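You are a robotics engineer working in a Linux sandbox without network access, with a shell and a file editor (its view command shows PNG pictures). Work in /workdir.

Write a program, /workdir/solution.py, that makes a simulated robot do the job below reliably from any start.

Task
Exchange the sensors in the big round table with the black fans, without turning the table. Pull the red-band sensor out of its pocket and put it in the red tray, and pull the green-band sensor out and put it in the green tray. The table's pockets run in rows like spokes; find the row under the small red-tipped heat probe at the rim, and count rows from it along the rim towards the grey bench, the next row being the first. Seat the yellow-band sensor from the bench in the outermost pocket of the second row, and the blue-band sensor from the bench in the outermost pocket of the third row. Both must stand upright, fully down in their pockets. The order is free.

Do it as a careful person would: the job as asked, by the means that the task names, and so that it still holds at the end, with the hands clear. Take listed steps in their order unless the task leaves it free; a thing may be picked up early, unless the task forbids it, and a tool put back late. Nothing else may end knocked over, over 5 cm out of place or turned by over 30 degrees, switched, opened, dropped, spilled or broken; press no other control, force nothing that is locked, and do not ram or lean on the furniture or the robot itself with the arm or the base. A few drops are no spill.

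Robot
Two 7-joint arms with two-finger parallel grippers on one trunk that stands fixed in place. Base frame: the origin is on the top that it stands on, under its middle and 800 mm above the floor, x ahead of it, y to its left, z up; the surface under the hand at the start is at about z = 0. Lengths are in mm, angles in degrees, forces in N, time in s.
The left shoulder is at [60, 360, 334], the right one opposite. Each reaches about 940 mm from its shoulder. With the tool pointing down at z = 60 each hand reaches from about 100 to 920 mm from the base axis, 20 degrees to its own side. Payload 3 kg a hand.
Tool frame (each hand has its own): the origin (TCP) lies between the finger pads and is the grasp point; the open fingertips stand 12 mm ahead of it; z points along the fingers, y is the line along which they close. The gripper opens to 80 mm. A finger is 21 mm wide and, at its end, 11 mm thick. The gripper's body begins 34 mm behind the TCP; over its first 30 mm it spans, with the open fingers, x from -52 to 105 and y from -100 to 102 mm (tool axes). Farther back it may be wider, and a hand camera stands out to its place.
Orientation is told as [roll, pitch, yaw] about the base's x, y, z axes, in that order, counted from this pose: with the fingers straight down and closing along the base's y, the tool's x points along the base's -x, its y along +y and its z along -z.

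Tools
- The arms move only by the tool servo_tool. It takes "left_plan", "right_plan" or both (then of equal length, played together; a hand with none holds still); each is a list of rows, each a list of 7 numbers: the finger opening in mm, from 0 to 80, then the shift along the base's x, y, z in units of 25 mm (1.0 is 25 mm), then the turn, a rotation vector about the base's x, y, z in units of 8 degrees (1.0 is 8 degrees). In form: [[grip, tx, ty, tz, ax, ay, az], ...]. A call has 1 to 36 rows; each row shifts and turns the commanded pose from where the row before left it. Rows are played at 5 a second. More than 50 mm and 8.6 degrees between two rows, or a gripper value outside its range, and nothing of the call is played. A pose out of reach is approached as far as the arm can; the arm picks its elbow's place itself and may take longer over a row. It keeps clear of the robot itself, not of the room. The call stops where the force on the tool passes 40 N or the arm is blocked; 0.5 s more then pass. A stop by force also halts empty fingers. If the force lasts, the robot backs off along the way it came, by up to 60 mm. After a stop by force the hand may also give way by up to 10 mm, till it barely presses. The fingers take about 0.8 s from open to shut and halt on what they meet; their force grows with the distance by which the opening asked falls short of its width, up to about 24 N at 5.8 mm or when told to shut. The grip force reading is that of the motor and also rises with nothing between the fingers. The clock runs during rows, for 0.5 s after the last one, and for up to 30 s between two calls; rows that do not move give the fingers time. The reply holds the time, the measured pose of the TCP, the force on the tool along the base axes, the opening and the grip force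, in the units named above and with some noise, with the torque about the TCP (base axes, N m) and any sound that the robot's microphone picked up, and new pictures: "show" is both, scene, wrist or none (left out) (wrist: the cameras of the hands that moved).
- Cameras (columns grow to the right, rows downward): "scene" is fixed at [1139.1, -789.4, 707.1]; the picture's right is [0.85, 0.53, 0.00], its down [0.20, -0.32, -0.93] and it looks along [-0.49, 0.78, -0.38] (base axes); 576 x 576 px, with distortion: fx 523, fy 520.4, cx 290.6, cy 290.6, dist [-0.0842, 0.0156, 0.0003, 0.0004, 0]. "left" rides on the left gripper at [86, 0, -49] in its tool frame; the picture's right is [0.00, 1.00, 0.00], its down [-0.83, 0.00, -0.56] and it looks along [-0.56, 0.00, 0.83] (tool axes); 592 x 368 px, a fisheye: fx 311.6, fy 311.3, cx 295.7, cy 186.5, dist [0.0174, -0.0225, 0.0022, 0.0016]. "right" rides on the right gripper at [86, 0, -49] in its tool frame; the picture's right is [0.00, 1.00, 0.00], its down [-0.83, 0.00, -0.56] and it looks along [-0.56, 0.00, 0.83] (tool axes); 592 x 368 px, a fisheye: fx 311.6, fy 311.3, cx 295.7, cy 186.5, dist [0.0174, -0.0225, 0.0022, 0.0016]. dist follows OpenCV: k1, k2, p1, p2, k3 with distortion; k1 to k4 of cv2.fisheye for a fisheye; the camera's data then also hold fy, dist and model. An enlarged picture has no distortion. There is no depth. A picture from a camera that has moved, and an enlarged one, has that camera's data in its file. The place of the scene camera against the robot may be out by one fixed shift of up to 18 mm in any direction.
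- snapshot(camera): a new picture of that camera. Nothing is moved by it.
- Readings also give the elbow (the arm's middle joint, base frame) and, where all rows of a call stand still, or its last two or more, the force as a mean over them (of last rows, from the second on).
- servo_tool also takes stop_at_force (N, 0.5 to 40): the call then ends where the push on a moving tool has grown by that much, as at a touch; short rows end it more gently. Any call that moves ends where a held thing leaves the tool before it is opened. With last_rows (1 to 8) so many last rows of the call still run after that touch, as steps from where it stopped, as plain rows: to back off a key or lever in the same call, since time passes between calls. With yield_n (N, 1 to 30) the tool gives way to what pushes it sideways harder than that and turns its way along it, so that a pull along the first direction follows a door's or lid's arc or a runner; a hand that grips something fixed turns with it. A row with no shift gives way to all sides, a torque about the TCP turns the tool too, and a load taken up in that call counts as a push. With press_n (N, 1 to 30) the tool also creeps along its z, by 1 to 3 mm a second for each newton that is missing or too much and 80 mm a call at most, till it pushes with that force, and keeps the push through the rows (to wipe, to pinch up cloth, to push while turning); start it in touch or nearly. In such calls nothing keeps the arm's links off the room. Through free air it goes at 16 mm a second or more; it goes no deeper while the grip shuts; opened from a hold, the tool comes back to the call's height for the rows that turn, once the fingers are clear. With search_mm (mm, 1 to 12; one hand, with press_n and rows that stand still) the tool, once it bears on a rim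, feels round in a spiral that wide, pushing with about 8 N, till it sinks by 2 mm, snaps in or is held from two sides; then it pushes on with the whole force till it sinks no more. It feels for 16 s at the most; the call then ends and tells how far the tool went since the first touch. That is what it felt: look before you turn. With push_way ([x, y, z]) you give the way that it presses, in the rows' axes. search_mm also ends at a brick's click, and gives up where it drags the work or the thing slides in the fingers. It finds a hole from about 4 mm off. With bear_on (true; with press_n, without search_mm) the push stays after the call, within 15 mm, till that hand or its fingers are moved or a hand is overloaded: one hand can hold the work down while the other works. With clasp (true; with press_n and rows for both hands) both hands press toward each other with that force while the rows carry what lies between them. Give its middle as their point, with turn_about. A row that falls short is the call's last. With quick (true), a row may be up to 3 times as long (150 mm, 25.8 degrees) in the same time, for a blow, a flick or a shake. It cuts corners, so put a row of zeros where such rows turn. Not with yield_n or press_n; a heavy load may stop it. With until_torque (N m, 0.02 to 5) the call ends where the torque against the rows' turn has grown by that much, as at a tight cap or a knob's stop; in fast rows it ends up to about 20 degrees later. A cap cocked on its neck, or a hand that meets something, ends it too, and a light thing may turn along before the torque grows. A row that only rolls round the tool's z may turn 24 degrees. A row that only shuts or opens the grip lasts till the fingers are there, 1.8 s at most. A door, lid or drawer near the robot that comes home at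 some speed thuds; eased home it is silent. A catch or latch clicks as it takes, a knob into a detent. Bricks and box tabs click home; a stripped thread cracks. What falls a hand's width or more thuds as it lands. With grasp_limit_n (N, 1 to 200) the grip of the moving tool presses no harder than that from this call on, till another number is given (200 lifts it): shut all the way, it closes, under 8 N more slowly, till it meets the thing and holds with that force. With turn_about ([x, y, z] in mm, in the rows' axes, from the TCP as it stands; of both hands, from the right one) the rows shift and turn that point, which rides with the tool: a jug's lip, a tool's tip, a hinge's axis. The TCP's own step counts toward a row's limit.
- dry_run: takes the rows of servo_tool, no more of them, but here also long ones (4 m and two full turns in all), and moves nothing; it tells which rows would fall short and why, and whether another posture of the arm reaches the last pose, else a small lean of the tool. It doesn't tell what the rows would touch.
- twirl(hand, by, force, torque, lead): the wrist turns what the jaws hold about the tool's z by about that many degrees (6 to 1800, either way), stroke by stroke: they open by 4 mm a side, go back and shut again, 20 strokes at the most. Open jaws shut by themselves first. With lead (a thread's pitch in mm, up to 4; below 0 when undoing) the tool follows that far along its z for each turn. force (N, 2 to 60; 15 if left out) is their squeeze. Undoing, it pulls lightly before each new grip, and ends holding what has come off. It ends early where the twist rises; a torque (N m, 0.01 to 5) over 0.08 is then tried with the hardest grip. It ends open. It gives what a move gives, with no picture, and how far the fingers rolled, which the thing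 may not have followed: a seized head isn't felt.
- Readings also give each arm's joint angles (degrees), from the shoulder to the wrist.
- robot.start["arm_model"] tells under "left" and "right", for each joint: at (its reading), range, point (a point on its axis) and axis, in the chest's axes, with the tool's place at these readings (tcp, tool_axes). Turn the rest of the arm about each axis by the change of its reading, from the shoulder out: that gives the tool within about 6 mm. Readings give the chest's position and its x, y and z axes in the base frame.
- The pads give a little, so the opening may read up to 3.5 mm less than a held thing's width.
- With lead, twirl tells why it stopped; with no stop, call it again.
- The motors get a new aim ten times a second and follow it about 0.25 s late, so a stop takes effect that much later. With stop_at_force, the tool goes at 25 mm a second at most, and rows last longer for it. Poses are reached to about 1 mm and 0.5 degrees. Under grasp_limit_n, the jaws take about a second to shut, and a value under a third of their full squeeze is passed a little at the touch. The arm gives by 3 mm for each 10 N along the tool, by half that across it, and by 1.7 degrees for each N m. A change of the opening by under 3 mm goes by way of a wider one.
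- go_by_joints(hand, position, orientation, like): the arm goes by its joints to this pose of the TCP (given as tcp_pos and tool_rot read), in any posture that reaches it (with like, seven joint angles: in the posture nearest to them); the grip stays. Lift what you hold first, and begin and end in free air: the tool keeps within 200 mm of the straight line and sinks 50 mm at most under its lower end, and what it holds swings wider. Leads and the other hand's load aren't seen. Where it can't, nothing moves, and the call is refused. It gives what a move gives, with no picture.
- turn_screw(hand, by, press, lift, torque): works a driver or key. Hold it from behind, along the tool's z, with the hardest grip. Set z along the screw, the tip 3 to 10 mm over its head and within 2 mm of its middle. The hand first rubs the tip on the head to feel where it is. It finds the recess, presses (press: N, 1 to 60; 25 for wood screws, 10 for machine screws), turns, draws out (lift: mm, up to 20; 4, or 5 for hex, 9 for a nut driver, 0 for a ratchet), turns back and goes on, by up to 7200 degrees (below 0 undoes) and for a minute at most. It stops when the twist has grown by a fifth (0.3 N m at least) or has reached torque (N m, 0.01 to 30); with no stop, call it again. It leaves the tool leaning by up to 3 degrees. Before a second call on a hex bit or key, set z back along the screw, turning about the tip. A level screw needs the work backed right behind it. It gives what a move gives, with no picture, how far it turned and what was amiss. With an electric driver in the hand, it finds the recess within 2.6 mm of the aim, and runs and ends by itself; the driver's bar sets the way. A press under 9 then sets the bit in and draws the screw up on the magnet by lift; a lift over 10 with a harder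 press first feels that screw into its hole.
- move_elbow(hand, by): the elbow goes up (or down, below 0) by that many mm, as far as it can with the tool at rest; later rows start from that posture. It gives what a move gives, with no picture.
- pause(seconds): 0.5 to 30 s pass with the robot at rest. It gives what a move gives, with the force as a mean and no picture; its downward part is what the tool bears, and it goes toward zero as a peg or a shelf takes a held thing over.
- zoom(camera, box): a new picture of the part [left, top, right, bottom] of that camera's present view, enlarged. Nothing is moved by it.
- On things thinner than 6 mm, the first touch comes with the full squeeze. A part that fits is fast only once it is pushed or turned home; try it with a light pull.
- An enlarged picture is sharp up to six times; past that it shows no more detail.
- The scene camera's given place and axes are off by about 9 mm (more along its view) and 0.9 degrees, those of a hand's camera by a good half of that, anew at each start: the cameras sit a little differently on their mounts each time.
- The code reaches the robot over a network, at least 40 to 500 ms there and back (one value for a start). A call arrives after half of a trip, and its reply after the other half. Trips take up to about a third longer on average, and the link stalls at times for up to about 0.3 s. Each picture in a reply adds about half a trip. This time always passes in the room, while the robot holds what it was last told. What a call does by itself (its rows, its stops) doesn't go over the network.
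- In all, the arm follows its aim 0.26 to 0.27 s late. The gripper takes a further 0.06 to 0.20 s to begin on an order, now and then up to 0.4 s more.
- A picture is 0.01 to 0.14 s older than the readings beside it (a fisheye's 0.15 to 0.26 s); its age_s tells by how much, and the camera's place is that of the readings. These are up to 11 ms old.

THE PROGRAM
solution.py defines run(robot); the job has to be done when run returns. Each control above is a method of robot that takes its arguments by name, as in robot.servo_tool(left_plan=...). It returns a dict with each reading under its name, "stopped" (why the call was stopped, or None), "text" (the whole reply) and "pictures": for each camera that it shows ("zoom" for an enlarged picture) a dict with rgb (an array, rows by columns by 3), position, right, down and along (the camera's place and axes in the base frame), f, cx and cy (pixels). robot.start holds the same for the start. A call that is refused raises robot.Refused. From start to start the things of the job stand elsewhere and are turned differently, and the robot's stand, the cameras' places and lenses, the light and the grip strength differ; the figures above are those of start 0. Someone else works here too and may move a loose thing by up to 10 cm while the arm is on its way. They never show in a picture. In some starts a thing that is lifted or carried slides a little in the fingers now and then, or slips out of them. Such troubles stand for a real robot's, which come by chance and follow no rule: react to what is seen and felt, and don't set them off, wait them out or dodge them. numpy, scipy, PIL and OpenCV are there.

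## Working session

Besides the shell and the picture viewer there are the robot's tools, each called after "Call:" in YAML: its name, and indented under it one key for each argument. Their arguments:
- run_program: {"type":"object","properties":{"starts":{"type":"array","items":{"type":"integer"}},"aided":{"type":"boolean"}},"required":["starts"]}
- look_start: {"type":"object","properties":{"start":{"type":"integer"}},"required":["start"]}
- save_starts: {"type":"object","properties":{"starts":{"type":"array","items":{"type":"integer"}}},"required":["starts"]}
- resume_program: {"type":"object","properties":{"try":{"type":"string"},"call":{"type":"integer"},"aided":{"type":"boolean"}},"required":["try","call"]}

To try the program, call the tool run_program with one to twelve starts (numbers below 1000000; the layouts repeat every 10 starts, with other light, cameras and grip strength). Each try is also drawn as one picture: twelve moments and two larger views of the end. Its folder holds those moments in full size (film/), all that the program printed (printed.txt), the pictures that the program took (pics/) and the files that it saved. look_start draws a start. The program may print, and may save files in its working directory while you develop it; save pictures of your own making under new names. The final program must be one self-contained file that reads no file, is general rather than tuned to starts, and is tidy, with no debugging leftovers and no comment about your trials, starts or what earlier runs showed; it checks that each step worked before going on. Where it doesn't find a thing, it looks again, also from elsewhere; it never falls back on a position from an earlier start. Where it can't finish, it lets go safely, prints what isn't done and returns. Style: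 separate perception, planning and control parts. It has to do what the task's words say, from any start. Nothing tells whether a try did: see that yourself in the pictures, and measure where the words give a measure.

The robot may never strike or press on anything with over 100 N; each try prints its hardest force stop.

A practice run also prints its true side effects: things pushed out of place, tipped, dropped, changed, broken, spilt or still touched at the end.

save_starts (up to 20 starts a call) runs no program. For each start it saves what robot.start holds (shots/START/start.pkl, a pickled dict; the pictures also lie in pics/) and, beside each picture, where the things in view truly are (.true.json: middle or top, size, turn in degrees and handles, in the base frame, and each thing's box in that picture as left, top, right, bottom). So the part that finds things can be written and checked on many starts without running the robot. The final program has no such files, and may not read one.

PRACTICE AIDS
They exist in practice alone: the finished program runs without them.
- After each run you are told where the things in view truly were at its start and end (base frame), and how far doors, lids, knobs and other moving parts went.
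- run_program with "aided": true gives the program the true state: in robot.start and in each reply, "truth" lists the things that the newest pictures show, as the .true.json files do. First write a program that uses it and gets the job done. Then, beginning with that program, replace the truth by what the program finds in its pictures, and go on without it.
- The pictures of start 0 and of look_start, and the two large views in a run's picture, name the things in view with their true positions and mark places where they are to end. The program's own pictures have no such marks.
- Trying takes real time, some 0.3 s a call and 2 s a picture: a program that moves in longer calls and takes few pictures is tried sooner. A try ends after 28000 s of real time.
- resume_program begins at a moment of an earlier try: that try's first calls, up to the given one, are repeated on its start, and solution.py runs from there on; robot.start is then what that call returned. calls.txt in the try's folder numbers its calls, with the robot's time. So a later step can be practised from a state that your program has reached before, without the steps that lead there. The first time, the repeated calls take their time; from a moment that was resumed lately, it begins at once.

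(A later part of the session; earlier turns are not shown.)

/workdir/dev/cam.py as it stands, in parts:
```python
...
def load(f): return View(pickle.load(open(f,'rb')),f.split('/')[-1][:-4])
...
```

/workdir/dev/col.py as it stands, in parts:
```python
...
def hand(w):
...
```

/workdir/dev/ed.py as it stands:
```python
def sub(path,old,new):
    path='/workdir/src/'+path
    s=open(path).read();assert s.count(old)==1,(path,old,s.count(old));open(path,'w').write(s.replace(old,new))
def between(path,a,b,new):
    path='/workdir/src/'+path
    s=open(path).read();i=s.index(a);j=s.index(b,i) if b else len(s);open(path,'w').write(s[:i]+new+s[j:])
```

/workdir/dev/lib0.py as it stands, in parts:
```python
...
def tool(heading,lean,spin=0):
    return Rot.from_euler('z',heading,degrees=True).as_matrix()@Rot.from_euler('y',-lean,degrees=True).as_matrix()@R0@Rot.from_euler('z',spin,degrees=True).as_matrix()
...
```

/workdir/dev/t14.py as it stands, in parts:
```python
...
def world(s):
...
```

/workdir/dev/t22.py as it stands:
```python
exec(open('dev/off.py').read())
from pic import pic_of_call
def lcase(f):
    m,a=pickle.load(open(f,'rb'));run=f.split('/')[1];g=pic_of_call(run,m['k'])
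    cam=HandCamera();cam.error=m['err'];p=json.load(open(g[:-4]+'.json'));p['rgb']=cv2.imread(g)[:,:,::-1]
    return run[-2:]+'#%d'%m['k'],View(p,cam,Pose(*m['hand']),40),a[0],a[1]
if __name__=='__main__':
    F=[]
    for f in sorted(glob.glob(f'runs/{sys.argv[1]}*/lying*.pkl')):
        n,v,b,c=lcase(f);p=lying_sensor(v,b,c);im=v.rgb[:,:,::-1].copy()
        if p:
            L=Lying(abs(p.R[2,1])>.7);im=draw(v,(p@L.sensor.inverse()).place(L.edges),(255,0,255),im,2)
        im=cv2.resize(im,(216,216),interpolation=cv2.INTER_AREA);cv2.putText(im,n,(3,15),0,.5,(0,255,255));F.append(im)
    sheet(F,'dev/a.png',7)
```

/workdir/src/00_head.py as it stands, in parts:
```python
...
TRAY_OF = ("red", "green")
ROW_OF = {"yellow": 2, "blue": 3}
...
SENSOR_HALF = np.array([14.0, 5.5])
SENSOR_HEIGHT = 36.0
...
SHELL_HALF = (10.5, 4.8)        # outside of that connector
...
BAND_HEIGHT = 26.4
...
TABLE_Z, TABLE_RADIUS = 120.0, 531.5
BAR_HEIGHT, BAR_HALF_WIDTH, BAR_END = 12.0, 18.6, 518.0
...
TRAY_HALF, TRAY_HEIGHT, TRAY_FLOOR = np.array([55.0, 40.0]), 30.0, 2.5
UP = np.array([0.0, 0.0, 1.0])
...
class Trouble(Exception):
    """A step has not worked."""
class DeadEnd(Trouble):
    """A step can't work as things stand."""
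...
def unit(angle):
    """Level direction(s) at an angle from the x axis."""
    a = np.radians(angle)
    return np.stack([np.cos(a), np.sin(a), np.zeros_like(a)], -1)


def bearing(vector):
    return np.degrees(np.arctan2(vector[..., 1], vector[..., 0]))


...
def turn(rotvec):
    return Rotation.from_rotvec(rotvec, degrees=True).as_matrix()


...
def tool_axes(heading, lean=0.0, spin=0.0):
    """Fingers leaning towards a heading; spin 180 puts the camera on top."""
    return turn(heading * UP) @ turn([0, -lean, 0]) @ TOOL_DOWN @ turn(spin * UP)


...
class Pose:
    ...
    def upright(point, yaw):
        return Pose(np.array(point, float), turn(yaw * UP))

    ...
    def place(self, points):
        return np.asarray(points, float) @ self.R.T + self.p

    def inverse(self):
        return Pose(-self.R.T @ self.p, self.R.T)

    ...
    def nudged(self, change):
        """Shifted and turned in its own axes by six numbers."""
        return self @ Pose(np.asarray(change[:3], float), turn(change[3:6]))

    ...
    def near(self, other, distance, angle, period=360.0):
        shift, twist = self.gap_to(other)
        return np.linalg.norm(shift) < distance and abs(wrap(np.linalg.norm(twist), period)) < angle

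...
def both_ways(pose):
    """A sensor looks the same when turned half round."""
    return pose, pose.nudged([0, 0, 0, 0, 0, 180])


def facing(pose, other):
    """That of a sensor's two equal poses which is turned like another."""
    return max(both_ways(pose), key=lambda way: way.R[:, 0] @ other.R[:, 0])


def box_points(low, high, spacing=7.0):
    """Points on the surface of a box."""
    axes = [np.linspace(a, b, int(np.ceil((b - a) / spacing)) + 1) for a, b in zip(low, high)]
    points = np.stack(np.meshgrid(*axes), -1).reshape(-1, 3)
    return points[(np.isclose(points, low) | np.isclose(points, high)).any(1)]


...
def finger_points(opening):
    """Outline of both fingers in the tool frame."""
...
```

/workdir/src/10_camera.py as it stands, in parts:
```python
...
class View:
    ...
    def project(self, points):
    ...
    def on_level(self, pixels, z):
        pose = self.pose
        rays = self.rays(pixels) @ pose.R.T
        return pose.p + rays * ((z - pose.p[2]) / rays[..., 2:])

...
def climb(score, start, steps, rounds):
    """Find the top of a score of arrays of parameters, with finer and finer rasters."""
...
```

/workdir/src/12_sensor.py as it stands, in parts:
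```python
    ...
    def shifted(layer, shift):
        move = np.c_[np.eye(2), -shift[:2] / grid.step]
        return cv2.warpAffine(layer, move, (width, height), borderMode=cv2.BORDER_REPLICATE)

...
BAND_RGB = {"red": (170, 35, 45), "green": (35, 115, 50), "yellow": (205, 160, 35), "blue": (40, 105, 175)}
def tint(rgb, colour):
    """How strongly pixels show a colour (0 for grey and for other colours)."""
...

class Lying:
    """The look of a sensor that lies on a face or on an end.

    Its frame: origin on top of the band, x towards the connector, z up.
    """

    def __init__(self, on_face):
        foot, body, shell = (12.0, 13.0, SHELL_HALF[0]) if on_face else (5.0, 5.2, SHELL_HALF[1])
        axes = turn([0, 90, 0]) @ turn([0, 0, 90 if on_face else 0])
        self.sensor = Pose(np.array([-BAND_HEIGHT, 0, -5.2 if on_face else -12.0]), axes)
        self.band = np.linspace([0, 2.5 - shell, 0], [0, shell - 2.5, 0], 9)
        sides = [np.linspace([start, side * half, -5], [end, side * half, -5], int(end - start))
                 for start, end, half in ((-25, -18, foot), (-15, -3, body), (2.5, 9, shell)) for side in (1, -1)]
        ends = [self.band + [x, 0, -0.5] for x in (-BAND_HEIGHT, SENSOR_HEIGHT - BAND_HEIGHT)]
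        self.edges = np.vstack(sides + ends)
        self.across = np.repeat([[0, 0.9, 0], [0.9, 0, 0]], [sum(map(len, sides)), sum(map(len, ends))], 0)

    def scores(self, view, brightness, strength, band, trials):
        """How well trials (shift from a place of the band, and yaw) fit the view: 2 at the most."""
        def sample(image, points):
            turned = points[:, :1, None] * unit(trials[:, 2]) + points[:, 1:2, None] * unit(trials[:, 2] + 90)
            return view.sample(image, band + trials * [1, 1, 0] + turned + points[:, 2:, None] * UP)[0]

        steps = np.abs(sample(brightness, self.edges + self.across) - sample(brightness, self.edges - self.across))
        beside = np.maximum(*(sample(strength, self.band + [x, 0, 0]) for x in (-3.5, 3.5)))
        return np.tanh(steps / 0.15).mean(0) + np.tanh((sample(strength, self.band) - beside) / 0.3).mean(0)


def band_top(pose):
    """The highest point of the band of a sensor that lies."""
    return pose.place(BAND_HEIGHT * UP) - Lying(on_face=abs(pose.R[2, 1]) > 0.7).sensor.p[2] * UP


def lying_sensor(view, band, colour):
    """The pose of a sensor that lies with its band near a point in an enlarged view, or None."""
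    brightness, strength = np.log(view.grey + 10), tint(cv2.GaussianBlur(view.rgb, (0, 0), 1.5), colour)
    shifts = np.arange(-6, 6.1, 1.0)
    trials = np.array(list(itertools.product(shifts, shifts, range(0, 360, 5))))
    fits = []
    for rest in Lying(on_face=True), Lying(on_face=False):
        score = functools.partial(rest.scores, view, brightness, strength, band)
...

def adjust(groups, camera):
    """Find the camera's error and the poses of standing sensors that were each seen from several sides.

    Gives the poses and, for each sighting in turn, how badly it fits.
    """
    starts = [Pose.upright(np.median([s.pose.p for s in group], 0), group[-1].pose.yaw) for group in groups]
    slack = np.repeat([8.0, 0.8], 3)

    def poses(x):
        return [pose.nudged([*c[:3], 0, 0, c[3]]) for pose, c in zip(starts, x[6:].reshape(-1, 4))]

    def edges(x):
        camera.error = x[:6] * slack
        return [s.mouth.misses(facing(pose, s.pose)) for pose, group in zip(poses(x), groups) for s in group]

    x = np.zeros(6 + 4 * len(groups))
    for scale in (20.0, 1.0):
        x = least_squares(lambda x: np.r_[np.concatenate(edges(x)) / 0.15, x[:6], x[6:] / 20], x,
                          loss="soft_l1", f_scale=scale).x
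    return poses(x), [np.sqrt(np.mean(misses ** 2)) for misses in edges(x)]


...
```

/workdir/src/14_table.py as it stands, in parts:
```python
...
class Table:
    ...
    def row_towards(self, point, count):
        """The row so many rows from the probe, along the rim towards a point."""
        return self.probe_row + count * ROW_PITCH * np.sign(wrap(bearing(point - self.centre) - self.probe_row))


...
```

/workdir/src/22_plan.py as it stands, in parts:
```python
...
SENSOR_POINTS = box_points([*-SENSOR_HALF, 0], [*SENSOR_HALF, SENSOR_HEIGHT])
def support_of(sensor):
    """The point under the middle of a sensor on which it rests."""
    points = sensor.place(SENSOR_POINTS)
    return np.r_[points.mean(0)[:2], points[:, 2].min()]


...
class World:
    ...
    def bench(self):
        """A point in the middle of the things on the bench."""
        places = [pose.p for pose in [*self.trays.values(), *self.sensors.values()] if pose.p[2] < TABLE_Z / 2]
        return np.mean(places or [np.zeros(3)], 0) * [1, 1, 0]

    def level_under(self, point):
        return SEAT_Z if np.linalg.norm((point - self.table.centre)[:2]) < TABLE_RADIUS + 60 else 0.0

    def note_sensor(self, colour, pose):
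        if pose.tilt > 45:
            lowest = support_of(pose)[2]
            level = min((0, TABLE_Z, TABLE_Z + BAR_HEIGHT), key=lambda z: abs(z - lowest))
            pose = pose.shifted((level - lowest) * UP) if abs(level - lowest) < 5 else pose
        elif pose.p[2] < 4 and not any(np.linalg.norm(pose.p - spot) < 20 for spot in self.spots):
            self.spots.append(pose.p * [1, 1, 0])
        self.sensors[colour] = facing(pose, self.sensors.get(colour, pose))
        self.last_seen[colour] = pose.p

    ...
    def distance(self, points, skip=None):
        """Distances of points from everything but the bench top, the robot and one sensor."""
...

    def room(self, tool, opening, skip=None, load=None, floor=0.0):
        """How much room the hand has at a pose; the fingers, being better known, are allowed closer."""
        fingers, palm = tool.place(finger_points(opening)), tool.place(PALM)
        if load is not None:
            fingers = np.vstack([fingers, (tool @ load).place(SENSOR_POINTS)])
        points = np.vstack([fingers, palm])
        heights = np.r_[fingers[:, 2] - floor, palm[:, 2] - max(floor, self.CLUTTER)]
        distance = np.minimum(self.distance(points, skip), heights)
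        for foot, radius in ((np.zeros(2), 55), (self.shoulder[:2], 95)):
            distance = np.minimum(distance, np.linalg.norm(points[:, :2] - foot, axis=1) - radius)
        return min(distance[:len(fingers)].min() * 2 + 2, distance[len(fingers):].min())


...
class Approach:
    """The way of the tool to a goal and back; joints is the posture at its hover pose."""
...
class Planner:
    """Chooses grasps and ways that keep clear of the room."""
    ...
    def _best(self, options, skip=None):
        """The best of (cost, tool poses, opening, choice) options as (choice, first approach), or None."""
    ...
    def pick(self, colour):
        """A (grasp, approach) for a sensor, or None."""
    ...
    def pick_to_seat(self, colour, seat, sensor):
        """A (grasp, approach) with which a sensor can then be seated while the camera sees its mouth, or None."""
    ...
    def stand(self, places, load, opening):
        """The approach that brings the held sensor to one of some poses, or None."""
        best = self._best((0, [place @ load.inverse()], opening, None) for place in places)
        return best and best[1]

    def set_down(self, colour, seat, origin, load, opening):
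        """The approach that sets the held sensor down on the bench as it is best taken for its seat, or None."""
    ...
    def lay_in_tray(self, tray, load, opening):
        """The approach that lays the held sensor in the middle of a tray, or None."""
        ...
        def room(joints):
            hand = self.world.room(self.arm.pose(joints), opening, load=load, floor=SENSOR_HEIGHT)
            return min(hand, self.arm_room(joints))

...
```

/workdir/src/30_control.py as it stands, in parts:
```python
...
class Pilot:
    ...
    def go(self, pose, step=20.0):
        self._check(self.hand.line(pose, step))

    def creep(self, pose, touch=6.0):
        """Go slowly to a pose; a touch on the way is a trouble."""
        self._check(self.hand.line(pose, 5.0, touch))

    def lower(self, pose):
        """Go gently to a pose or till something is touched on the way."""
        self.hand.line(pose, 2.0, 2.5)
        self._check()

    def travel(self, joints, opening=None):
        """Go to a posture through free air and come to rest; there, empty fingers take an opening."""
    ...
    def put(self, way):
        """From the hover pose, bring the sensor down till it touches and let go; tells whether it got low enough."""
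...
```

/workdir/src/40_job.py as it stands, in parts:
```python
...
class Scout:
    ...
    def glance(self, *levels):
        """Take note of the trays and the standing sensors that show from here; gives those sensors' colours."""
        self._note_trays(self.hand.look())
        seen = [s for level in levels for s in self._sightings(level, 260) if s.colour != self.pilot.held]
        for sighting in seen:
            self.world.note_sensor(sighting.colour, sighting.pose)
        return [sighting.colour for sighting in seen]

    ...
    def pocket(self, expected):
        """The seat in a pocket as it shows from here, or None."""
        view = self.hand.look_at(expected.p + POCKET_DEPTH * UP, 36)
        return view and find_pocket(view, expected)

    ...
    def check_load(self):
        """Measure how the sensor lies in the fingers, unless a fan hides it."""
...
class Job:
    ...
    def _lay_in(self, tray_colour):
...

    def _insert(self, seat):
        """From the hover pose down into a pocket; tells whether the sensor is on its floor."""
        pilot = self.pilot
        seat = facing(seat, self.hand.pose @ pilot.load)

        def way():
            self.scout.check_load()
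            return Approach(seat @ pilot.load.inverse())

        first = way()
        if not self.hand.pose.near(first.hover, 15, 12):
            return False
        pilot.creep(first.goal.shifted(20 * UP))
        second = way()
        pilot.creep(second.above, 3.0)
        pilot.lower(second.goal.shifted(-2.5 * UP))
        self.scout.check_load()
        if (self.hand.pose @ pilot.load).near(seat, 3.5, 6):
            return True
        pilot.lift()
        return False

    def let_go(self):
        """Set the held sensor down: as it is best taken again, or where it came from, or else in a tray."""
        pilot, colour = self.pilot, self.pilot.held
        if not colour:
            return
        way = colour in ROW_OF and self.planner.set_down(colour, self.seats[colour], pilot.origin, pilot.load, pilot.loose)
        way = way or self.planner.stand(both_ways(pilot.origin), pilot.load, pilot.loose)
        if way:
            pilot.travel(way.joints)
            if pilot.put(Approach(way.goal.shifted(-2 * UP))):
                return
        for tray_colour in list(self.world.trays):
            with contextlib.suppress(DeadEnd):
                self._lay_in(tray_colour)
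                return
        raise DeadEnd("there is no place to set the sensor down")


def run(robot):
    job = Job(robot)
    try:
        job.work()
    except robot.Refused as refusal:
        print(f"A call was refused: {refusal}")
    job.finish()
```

View /workdir/dev/a.png

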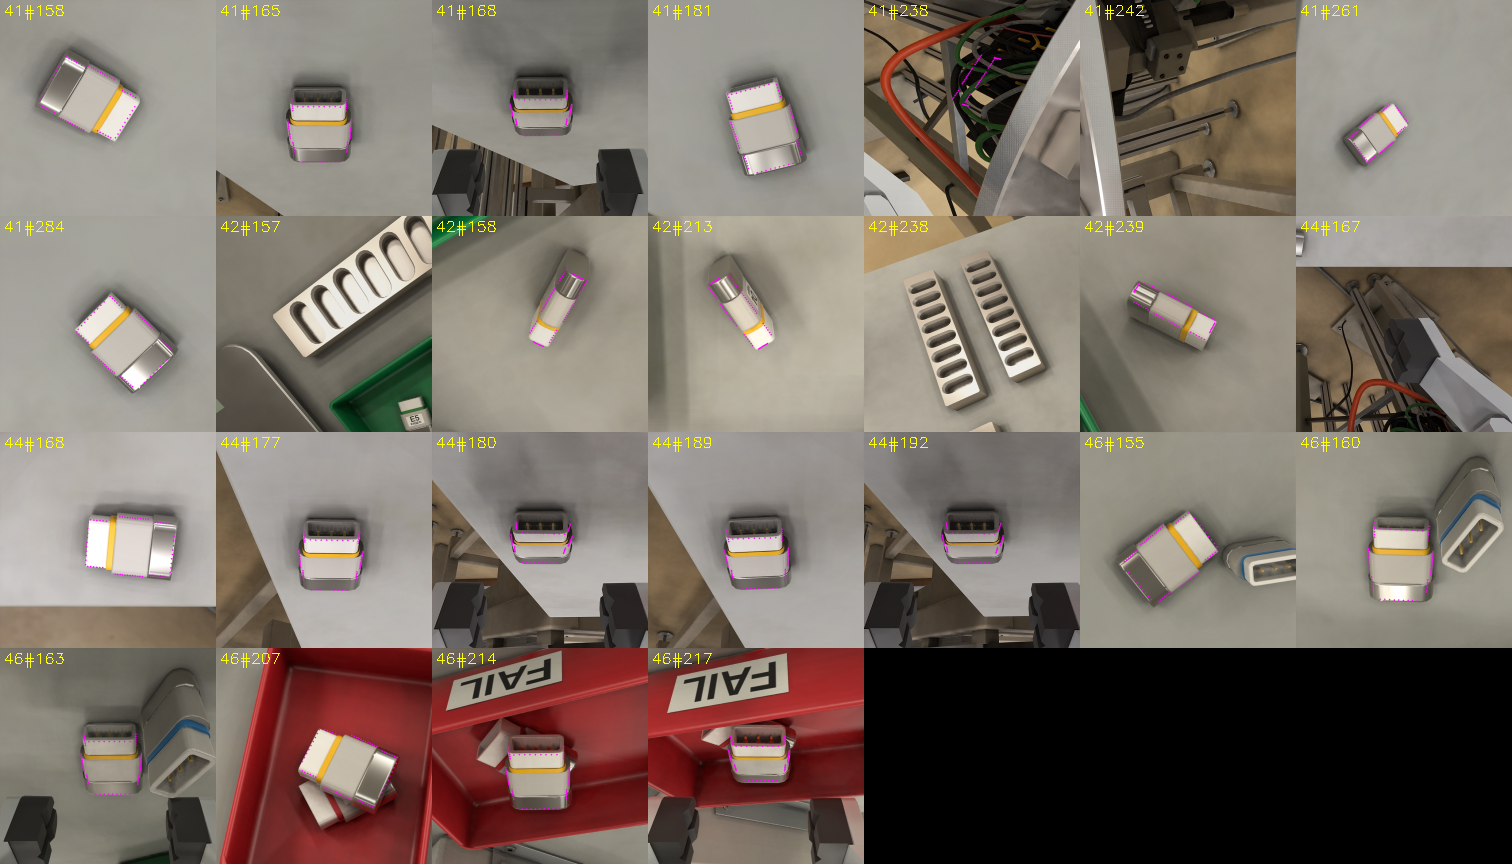

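```bash
cd /workdir; python - <<'E'
import sys;sys.path.insert(0,'dev')
from ed import *
between('12_sensor.py','class Lying:','def adjust','''class Lying:
    """The look of a sensor that lies on a face or on an end.

    Its frame: origin on top of the band, x towards the connector, z up.
    """

    def __init__(self, on_face):
        foot, body, shell = (12.0, 13.0, SHELL_HALF[0]) if on_face else (5.0, 5.2, SHELL_HALF[1])
        self.depth = 5.2 if on_face else 12.0
        self.height = self.depth + SENSOR_HALF[int(on_face)]
        axes = turn([0, 90, 0]) @ turn([0, 0, 90 if on_face else 0])
        self.sensor = Pose(np.array([-BAND_HEIGHT, 0, -self.depth]), axes)
        self.band = np.linspace([0, 2.5 - shell, 0], [0, shell - 2.5, 0], 9)
        sides = [np.linspace([start, side * half, -5], [end, side * half, -5], int(end - start))
                 for start, end, half in ((-25, -18, foot), (-15, -3, body), (2.5, 9, shell)) for side in (1, -1)]
        ends = [self.band + [x, 0, -0.5] for x in (-BAND_HEIGHT, SENSOR_HEIGHT - BAND_HEIGHT)]
        self.edges = np.vstack(sides + ends)
        self.across = np.repeat([[0, 0.9, 0], [0.9, 0, 0]], [sum(map(len, sides)), sum(map(len, ends))], 0)

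    def fit(self, view, band, colour):
        """The best (score, pose) with the band near a point; the score is 2 at the most."""
        under = band[2] - self.height
        level = next((z for z in (0, TABLE_Z, TABLE_Z + BAR_HEIGHT) if under - 4 < z < under + 14), under)
        if level < 0:
            return 0.0, None
        band = view.on_level(view.project(band), level + self.height)
        brightness, strength = np.log(view.grey + 10), tint(cv2.GaussianBlur(view.rgb, (0, 0), 1.5), colour)

        def score(trials):
            def sample(image, points):
                x, y, z = points.T[..., None, None]
                turned = x * unit(trials[:, 2]) + y * unit(trials[:, 2] + 90) + z * UP
                return view.sample(image, band + trials * [1, 1, 0] + turned)[0]

            steps = sample(brightness, self.edges + self.across) - sample(brightness, self.edges - self.across)
            beside = np.maximum(*(sample(strength, self.band + [x, 0, 0]) for x in (-3.5, 3.5)))
            return np.tanh(np.abs(steps) / 0.15).mean(0) + np.tanh((sample(strength, self.band) - beside) / 0.3).mean(0)

        shifts = np.arange(-6, 6.1, 1.0)
        trials = np.array(list(itertools.product(shifts, shifts, range(0, 360, 5))))
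        best, fit = climb(score, trials[score(trials).argmax()], [0.5, 0.5, 2.0], 3)
        return fit, Pose.upright(band + [*best[:2], 0], best[2]) @ self.sensor


def lies_on_end(pose):
    return abs(pose.R[2, 0]) > 0.7


def band_top(pose):
    """The highest point of the band of a sensor that lies."""
    return pose.place(BAND_HEIGHT * UP) + Lying(not lies_on_end(pose)).depth * UP


def lying_sensor(view, band, colour):
    """The pose of a sensor that lies with its band near a point in an enlarged view, or None."""
    fit, pose = max((Lying(on_face).fit(view, band, colour) for on_face in (True, False)), key=lambda pair: pair[0])
    return pose if fit > 1.3 else None


''')
between('22_plan.py','        if pose.tilt > 45:\n            lowest',"            self.spots.append","        if pose.tilt < 45 and pose.p[2] < 4 and not any(np.linalg.norm(pose.p - spot) < 20 for spot in self.spots):\n")
E
cat > dev/t23.py <<'E'
exec(open('dev/t22.py').read().split('if __name')[0])
for f in sorted(glob.glob(f'runs/{sys.argv[1]}*/lying*.pkl')):
    n,v,b,c=lcase(f);t=time.time();r=[Lying(k).fit(v,b,c) for k in(True,False)];p=max(r,key=lambda a:a[0])[1]
    print(n,b.round(),[round(x[0],2) for x in r],p and (support_of(p).round(1),round(bearing(p.R[:,2]),1)),round(time.time()-t,1))
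E
python dev/t23.py 011
```

```text
41#158 [587. 357.   6.] [1.99, 0.0] (array([591.3, 364.9,  -0. ]), np.float64(-119.5)) 2.3
41#165 [585. 358.  11.] [1.93, 0.0] (array([592.3, 365.7,   0. ]), np.float64(-120.0)) 1.0
41#168 [588. 358.  11.] [1.82, 0.0] (array([593.1, 366. ,   0. ]), np.float64(-121.0)) 0.9
41#181 [591. 341.   4.] [1.99, 0.0] (array([596.5, 346.3,  -0. ]), np.float64(-136.0)) 0.4
41#238 [821. 433.  95.] [1.14, 1.2] (array([812.9, 441.2,  69.4]), np.float64(-75.5)) 1.1
41#242 [815. 433.  95.] [0.79, 0.88] (array([826.5, 432.8,  69.4]), np.float64(-170.0)) 1.7
41#261 [588. 339.   5.] [1.91, 0.0] (array([594.4, 346.1,  -0. ]), np.float64(-135.0)) 0.8
41#284 [590. 340.   4.] [1.99, 0.0] (array([596.5, 346. ,  -0. ]), np.float64(-136.5)) 0.9
42#157 [270.  70.  91.] [1.03, 0.98] (array([277.2,  75.2,  80.3]), np.float64(-99.0)) 1.4
42#158 [436.  35.  20.] [1.11, 1.81] (array([432.5,  43.2,   0. ]), np.float64(-55.0)) 1.9
42#213 [439.  38.  20.] [1.13, 1.84] (array([434.1,  44.4,   0. ]), np.float64(-62.5)) 1.9
42#238 [342. 144. 116.] [1.08, 0.91] (array([348.6, 136.5, 104.8]), np.float64(91.5)) 1.8
42#239 [437.  38.  16.] [1.42, 1.95] (array([434.5,  44.8,   0. ]), np.float64(-58.0)) 2.2
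44#167 [618. 272. 145.] [0.75, 0.97] (array([621.8, 283.2, 120. ]), np.float64(-77.0)) 2.5
44#168 [625. 212.   8.] [1.97, 0.0] (array([628. , 219.8,  -0. ]), np.float64(-96.5)) 2.3
44#177 [629. 211.  11.] [1.96, 0.0] (array([627.2, 221.2,  -0. ]), np.float64(-97.0)) 0.9
44#180 [626. 213.  11.] [1.76, 0.0] (array([627.3, 220.9,  -0. ]), np.float64(-101.0)) 0.9
44#189 [626. 213.  11.] [1.96, 0.0] (array([627.3, 221.2,  -0. ]), np.float64(-98.0)) 1.4
44#192 [626. 213.  11.] [1.76, 0.0] (array([627.4, 221.2,  -0. ]), np.float64(-100.0)) 0.9
46#155 [558. 259.   6.] [1.97, 0.0] (array([550.1, 256.7,  -0. ]), np.float64(10.5)) 1.5
46#160 [560. 257.  11.] [1.95, 0.0] (array([550.4, 257.7,   0. ]), np.float64(7.0)) 1.0
46#163 [559. 259.  11.] [1.85, 0.0] (array([548.9, 257.7,   0. ]), np.float64(7.5)) 1.1
46#207 [474.  19.  25.] [2.0, 1.72] (array([480.7,  12.8,  14.4]), np.float64(125.0)) 1.8
46#214 [476.  20.  25.] [1.97, 1.71] (array([480.2,  10.5,  14.4]), np.float64(126.0)) 2.2
46#217 [475.  17.  25.] [1.82, 1.75] (array([480. ,  11.1,  14.4]), np.float64(126.5)) 1.7
```

```bash
cd /workdir; python - <<'E'
import sys;sys.path.insert(0,'dev')
from ed import *
sub('12_sensor.py','fit > 1.3','fit > 1.45')
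between('40_job.py','    def _insert(','def run(','''    def _insert(self, seat):
        """From the hover pose down into a pocket, feeling round it if need be; tells whether the floor is reached."""
        pilot, scout = self.pilot, self.scout
        scout.check_load()
        seat = facing(seat, self.hand.pose @ pilot.load)
        way = Approach(seat @ pilot.load.inverse())
        if not self.hand.pose.near(way.hover, 15, 12):
            return False
        pilot.creep(way.goal.shifted(20 * UP))
        scout.check_load()
        for offset in sorted(itertools.product((0, -1.7, 1.7), repeat=2), key=lambda xy: np.hypot(xy[0], 1.1 * xy[1])):
            aim = seat.nudged([*offset, 0, 0, 0, 0])
            way = Approach(aim @ pilot.load.inverse())
            pilot.creep(way.above, 3.0)
            pilot.lower(way.goal.shifted(-2.5 * UP))
            scout.check_load()
            if (self.hand.pose @ pilot.load).near(aim, 3.5, 6):
                return True
            pilot.creep(way.above, 15.0)
        pilot.go(way.hover, 10.0)
        return False

    def let_go(self):
        """Set the held sensor down: as it is best taken again, or where it came from, or else in a tray."""
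        pilot, colour = self.pilot, self.pilot.held
        if not colour:
            return
        way = colour in ROW_OF and self.planner.set_down(colour, self.seats[colour], pilot.origin, pilot.load, pilot.loose)
        way = way or self.planner.stand(both_ways(pilot.origin), pilot.load, pilot.loose)
        if way:
            pilot.travel(way.joints)
            self.scout.glance(self.world.level_under(way.goal.p))
            if self.world.room(way.goal, pilot.loose, load=pilot.load, floor=-TABLE_Z) < 0 and way.goal.p[2] < TABLE_Z:
                raise Trouble("the place to set it down is taken")
            if pilot.put(Approach(way.goal.shifted(-2 * UP))):
                return
        for tray_colour in list(self.world.trays):
            with contextlib.suppress(DeadEnd):
                self._lay_in(tray_colour)
                return
        raise DeadEnd("there is no place to set the sensor down")


''')
E
grep -n "def set_down" -A16 src/22_plan.py
```

```text
240:    def set_down(self, colour, seat, origin, load, opening):
241-        """The approach that sets the held sensor down on the bench as it is best taken for its seat, or None."""
242-        rest, best, best_room = origin.shifted(-support_of(origin)), None, 0.0
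243-        for spot in sorted(self.world.spots, key=lambda spot: np.linalg.norm(spot - origin.p)):
244-            for yaw in range(0, 360, 30):
245-                place = Pose.upright(spot, yaw) @ rest
246-                way = self.stand([place], load, opening)
247-                again = way and self.pick_to_seat(colour, seat, place)
248-                room = min(way.room, again[1].room) - again[1].strain if again else 0.0
249-                if room > best_room:
250-                    best, best_room = way, room
251-            if best_room > 2 * self.LEAST:
252-                break
253-        return best
254-
255-    def lay_in_tray(self, tray, load, opening):
256-        """The approach that lays the held sensor in the middle of a tray, or None."""
```

```bash
cd /workdir; python - <<'E'
import sys;sys.path.insert(0,'dev')
from ed import *
between('22_plan.py','    def set_down(','    def lay_in_tray','''    def set_down(self, colour, seat, origin, load, opening):
        """The approach that sets the held sensor down on the bench as it is best taken for its seat, or None."""
        rest, best, best_room = origin.shifted(-support_of(origin)), None, 0.0
        for spot in sorted(self.world.spots, key=lambda spot: np.linalg.norm(spot - origin.p)):
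            for place in filter(self.world.is_free, (Pose.upright(spot, yaw) @ rest for yaw in range(0, 360, 30))):
                if lies_on_end(place):      # let go aslant, it comes to lie on a face
                    way = self.stand([place.nudged([0, 0, 0, 0, 0, 33]).shifted(22 * UP)], load, opening)
                    room = way.room - way.strain if way else 0.0
                else:
                    way = self.stand([place], load, opening)
                    again = way and self.pick_to_seat(colour, seat, place)
                    room = min(way.room, again[1].room) - again[1].strain if again else 0.0
                if room > best_room:
                    best, best_room = way, room
            if best_room > 2 * self.LEAST:
                break
        return best

''')
sub('22_plan.py','''    def room(self, tool''','''    def is_free(self, place):
        """Whether a sensor can be put at a pose without meeting a thing on the bench."""
        return place.p[2] > TABLE_Z / 2 or self.distance(place.place(SENSOR_POINTS)).min() > 5

    def room(self, tool''')
sub('40_job.py','''            if self.world.room(way.goal, pilot.loose, load=pilot.load, floor=-TABLE_Z) < 0 and way.goal.p[2] < TABLE_Z:
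''','''            if not self.world.is_free(way.goal @ pilot.load):
''')
E
cat > dev/t24.py <<'E'
# Monte Carlo: a loose thing is moved by up to 100 mm; is there a plan?
exec(open('dev/t14.py').read().split("if __name__")[0])
from multiprocessing import Pool
def one(k):
    rng=np.random.default_rng(k);s=k%10;W=world(s);P=Planner(arm,W)
    for c in ROW_OF:W.note_sensor(c,W.sensors[c])
    d=W.table.centre-[1293.5,676.5,120]
    kind=['yellow','blue','red','green'][(k//10)%4];D=W.sensors if kind in ROW_OF else W.trays;old=D.pop(kind)
    for _ in range(100):
        new=Pose.upright(old.p+rng.uniform(40,100)*unit(rng.uniform(0,360)),old.yaw+rng.uniform(-40,40))
        pts=new.place(SENSOR_POINTS if kind in ROW_OF else box_points([-55,-40,0],[55,40,30]))
        if W.distance(pts).min()>10 and pts[:,0].max()<650+d[0] and np.linalg.norm(pts[:,:2],axis=1).min()>60 and all(np.linalg.norm(t.p-new.p)>50 for t in W.trays.values()):break
    D[kind]=new;out=[];t=time.time()
    if kind in TRAY_OF:
        g,w=P.pick(kind);w2=P.lay_in_tray(new,g.tool.inverse(),g.width+13);return k,kind,new.p.round(),'ok' if w2 else 'NOTRAY'
    for c in TRAY_OF: del W.sensors[c]
    seats={c:W.table.pocket(W.table.row_towards(np.zeros(3),n)) for c,n in ROW_OF.items()}
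    R={c:P.pick_to_seat(c,seats[c],W.sensors[c]) for c in ROW_OF}
    for c in sorted(ROW_OF,key=lambda c:-min(R[c][1].room,14) if R[c] else 0):
        r=P.pick_to_seat(c,seats[c],W.sensors[c])
        if r: out.append('ok')
        else:
            r=P.pick(c)
            if not r: out.append('NOPICK');continue
            o=W.sensors.pop(c);w=P.set_down(c,seats[c],o,r[0].tool.inverse(),r[0].width+13);out.append('turn' if w else 'NOTURN')
        W.sensors[c]=seats[c]
    return k,kind,new.p.round(),*out,round(time.time()-t)
if __name__=='__main__':
    R=Pool(4).map(one,range(int(sys.argv[1])))
    print(len(R));[print(r) for r in R if any(isinstance(x,str) and x not in('ok',*BAND_RGB) for x in r)]
E
nproc; OMP_NUM_THREADS=1 timeout 550 python dev/t24.py 200
```

```text
2
```

```bash
cd /workdir; python - <<'E'
s=open('dev/t24.py').read()
s=s[:s.index("    R=Pool")]+"    for r in Pool(2).imap_unordered(one,range(int(sys.argv[1]),int(sys.argv[2]))): print(r,flush=True)\n"
open('dev/t24.py','w').write(s)
E
OMP_NUM_THREADS=1 OPENBLAS_NUM_THREADS=1 timeout 500 python dev/t24.py 0 80 > /tmp/mc.txt; wc -l /tmp/mc.txt; grep -E "NO|turn" /tmp/mc.txt; head -20 /tmp/mc.txt
```

```text
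80 /tmp/mc.txt
(12, 'blue', array([450., 152.,   0.]), 'ok', 'turn', 11)
(30, 'green', array([ 82., 193.,   0.]), 'NOTRAY')
(37, 'green', array([ 81., 234.,   0.]), 'NOTRAY')
(52, 'blue', array([329., 135.,   0.]), 'ok', 'turn', 11)
(77, 'green', array([ 32., 131.,   0.]), 'NOTRAY')
(0, 'yellow', array([349., 314.,   0.]), 'ok', 'ok', 2)
(1, 'yellow', array([546., 445.,   0.]), 'ok', 'ok', 2)
(2, 'yellow', array([395., 129.,   0.]), 'ok', 'ok', 2)
(3, 'yellow', array([371., 595.,   0.]), 'ok', 'ok', 2)
(4, 'yellow', array([593., 178.,   0.]), 'ok', 'ok', 2)
(5, 'yellow', array([449., 287.,   0.]), 'ok', 'ok', 3)
(6, 'yellow', array([483., 307.,   0.]), 'ok', 'ok', 2)
(7, 'yellow', array([411., 175.,   0.]), 'ok', 'ok', 2)
(8, 'yellow', array([489., 456.,   0.]), 'ok', 'ok', 2)
(9, 'yellow', array([394., 340.,   0.]), 'ok', 'ok', 2)
(10, 'blue', array([422., 281.,   0.]), 'ok', 'ok', 2)
(11, 'blue', array([557., 230.,   0.]), 'ok', 'ok', 2)
(13, 'blue', array([592., 419.,   0.]), 'ok', 'ok', 2)
(14, 'blue', array([357., 366.,   0.]), 'ok', 'ok', 2)
(12, 'blue', array([450., 152.,   0.]), 'ok', 'turn', 11)
(15, 'blue', array([405., 213.,   0.]), 'ok', 'ok', 2)
(16, 'blue', array([538., 200.,   0.]), 'ok', 'ok', 3)
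(17, 'blue', array([374., 639.,   0.]), 'ok', 'ok', 2)
(18, 'blue', array([552., 270.,   0.]), 'ok', 'ok', 2)
(19, 'blue', array([454., 260.,   0.]), 'ok', 'ok', 2)
```

```bash
cd /workdir; python - <<'E'
import sys;sys.path.insert(0,'dev')
from ed import *
between('22_plan.py','    def lay_in_tray','    def viewpoints','''    def lay_in_tray(self, tray, load, opening):
        """The approach that lays the held sensor in a tray, in its middle if that can be reached, or None."""
        off_middle = [(x, y, 0) for x in (-24, 0, 24) for y in (-12, 0, 12) if x or y]
        for places, gaps in (([(0, 0, 0)], (1.5, 7)), (off_middle, (1.5, 7, 15))):
            options = []
            for heading, lean in itertools.product(range(0, 360, 15), (-15, 0, 15, 30, 40)):
                tool = Pose(np.zeros(3), tool_axes(tray.yaw + heading, lean, 180))
                sensor = (tool @ load).place(SENSOR_POINTS)
                lowest = min(sensor[:, 2].min(), tool.place(finger_points(opening))[:, 2].min() - 1.5)
                for place, gap in itertools.product(tray.place(places), gaps):
                    goal = tool.shifted([*(place - 0.7 * sensor.mean(0))[:2], TRAY_FLOOR + gap - lowest])
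                    cost = 0.3 * (sensor[:, 2].mean() - lowest) + 0.1 * abs(lean) + 0.7 * gap
                    options.append((cost, [goal], opening, None))
            if best := self._best(options):
                return best[1]
        return None

''')
E
cat > dev/t25.py <<'E'
exec(open('dev/t24.py').read().split("if __name__")[1].join(['','']) if 0 else open('dev/t24.py').read().rsplit("if __name__",1)[0])
for k in(30,37,77):
    t=time.time();print(one(k),round(time.time()-t))
E
OMP_NUM_THREADS=1 timeout 550 python dev/t25.py
```

```text
(30, 'green', array([ 82., 193.,   0.]), 'ok') 56
(37, 'green', array([ 81., 234.,   0.]), 'NOTRAY') 32
(77, 'green', array([ 32., 131.,   0.]), 'ok') 62
```

```bash
cd /workdir && ls && ls src dev runs && wc -l src/*.py && cat dev/mk.sh dev/log.py dev/drop.py
```

```text
__pycache__
dev
pics
runs
shots
solution.py
src
start0
dev:
a.png
b.png
cam.py
col.py
d003.npy
drop.py
e1.py
e2.py
e3.py
e4.py
e5.py
e6.py
ed.py
h3.npy
h6.npy
h8.npy
h9.npy
kin.py
lib0.py
log.py
mk.sh
off.py
pic.py
reach.py
sheet.py
show.py
src_v1
t1.py
t10.py
t11.py
t12.py
t13.py
t14.py
t15.py
t16.py
t17.py
t18.py
t19.py
t2.py
t20.py
t21.py
t22.py
t23.py
t24.py
t25.py
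t3.py
t4.py
t5.py
t6.py
t7.py
t8.py
t9.py
tab.py

runs:
002_start0
002_start9
003_start0
004_start5
005_start10
005_start14
005_start16
005_start19
005_start3
005_start7
006_start10
006_start17
006_start19
007_start23
007_start26
007_start28
007_start29
008_start0
009_start20
009_start25
010_start31
010_start32
010_start33
010_start34
010_start36
010_start37
010_start38
010_start39
011_start41
011_start42
011_start44
011_start46

src:
00_head.py
10_camera.py
12_sensor.py
14_table.py
16_bench.py
20_arm.py
22_plan.py
30_control.py
40_job.py
  160 src/00_head.py
  123 src/10_camera.py
  304 src/12_sensor.py
  122 src/14_table.py
   73 src/16_bench.py
   87 src/20_arm.py
  317 src/22_plan.py
  190 src/30_control.py
  381 src/40_job.py
 1757 total
#!/bin/sh
cd /workdir; cat src/*.py dev/log.py "$@" > solution.py; python -m py_compile solution.py && wc -l solution.py

# ---- development logging
import pickle
np.set_printoptions(suppress=True,precision=1,linewidth=200)
_out=open('log.txt','w',buffering=1)
def LOG(*a): print(*[round(float(x),2) if isinstance(x,float) else x for x in a],file=_out)
def _P(p): return None if not p else f"{p.p} y{p.yaw:.1f} t{p.tilt:.1f}"
def _wrap(cls,name,fmt):
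    f=getattr(cls,name)
    def g(self,*a,**k):
        try: r=f(self,*a,**k)
        except Trouble as e: LOG(' !',_n[0],name,e);raise
        m=fmt(self,r,*a,**k)
        if m: LOG(m)
        return r
    setattr(cls,name,g)
_n=[0]
def _count(robot):
    for nm in('servo_tool','go_by_joints','snapshot','zoom'):
        def mk(f):
            def g(**k):
                try: r=f(**k)
                except robot.Refused as e: LOG('  REFUSED',_n[0],e,{a:np.round(b,1) for a,b in k.items() if a in('position','like')});raise
                _n[0]+=1;return r
            return g
        setattr(robot,nm,mk(getattr(robot,nm)))
_wrap(Hand,'_note',lambda s,r,reply,aim:None if r else f"  #{_n[0]} t{reply['t']:.0f} STOP {str(reply['stopped'])[:75]} at {s.pose.p} short {aim.p-s.pose.p} F {s._read('force')} w{s.opening}")
_wrap(Scout,'survey',lambda s,r:(np.save('err.npy',s.hand.camera.error),pickle.dump((s.world.grid.low,s.world.grid.xy.shape,np.packbits(s.world.fixtures==0),s.world.fixtures.shape),open('fix.pkl','wb')),f"#{_n[0]} survey cam {s.hand.camera.error} table {s.world.table.centre} {s.world.table.probe_row:.1f} "+' '.join(f'{c}:{_P(p)}' for c,p in[*s.world.sensors.items(),*s.world.trays.items()]))[-1])
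_wrap(Scout,'confirm',lambda s,r,c:f"  #{_n[0]} confirm {c} {r} {_P(s.world.sensors.get(c))}")
_wrap(Scout,'check_load',lambda s,r:f"  #{_n[0]} load {r} {s.pilot.load.p} {rotvec_of(s.pilot.load.R@s._l0.T)} w{s.hand.opening} at {_P(s.hand.pose@s.pilot.load)}" if hasattr(s,'_l0') else None)
_wrap(Scout,'pocket',lambda s,r,e:f"  #{_n[0]} pocket {_P(r)}")
_wrap(Scout,'find_tray',lambda s,r,c:f"  #{_n[0]} tray {c} {_P(s.world.trays[c])}")
_wrap(Scout,'find_sensor',lambda s,r,c:f"  #{_n[0]} found {c} {_P(s.world.sensors[c])}")
def _cl(s,r,c,g):
    Scout._l0=g.tool.R.T
    R=s.hand.pose.R;return f"#{_n[0]} t{s.hand.reading['t']:.0f} close {c} {r} w{s.hand.opening} h{bearing(R[:,2]):.0f} l{tool_lean(s.hand.pose):.0f} load {g.tool.inverse().p} q{s.hand.joints.round()}"
_wrap(Pilot,'close_on',_cl)
_wrap(Pilot,'_part',lambda s,r:f"#{_n[0]} t{s.hand.reading['t']:.0f} release {_P(r)}")
_wrap(Pilot,'_check',lambda *a:None)
_wrap(Pilot,'back_off',lambda s,r:f"  #{_n[0]} back_off to {s.hand.pose.p}")
_wrap(Job,'_in_place',lambda s,r,c:f"#{_n[0]} in place {c} {r}")
_wrap(Job,'take',lambda *a:None);_wrap(Job,'seat',lambda *a:None)
_wrap(Job,'let_go',lambda *a:f"#{_n[0]} let go")
_wrap(Pilot,'travel',lambda *a:None)
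def _dump(name):
    f=globals()[name]
    def g(*a):
        r=f(*a);v=a[0]
        pickle.dump((dict(k=_n[0],told=(v.told.p,v.told.R),hand=(v.hand.p,v.hand.R),err=v.camera.error),[(x.p,x.R) if isinstance(x,Pose) else x for x in a[1:]]),open(f'{name}_{_n[0]}.pkl','wb'))
        LOG(f'    #{_n[0]} {name}',a[1],_P(r));return r
    globals()[name]=g
_dump('lying_sensor')
_run=run
def run(robot):
    _count(robot)
    _run(robot)

# ---- practice only: make the sensors fall over on the bench, then let the job find them
_prep=Job.prepare
def _prepare(self):
    _prep(self);p=self.pilot
    for i,c in enumerate(ROW_OF):
      try:
        if i==0:
            self.take(c,lambda _:self._plan_to_seat(c) or self.planner.pick(c))
            t=self.hand.pose;h=bearing(t.R[:,2]);o=p.origin.p
            g=Pose(np.array([o[0],o[1],60.]),tool_axes(h,-10,180));p.go(g.shifted(50*UP));p.go(g)
        else:
            self.take(c,self.planner.pick);o=p.origin.p
            p.go(Pose(np.array([o[0],o[1],170.]),self.hand.pose.R))
        p._part();self.hand.set_grip(50);p.go(self.hand.pose.shifted(60*UP))
      except Trouble as e: print('drop',e)
Job.prepare=_prepare
```

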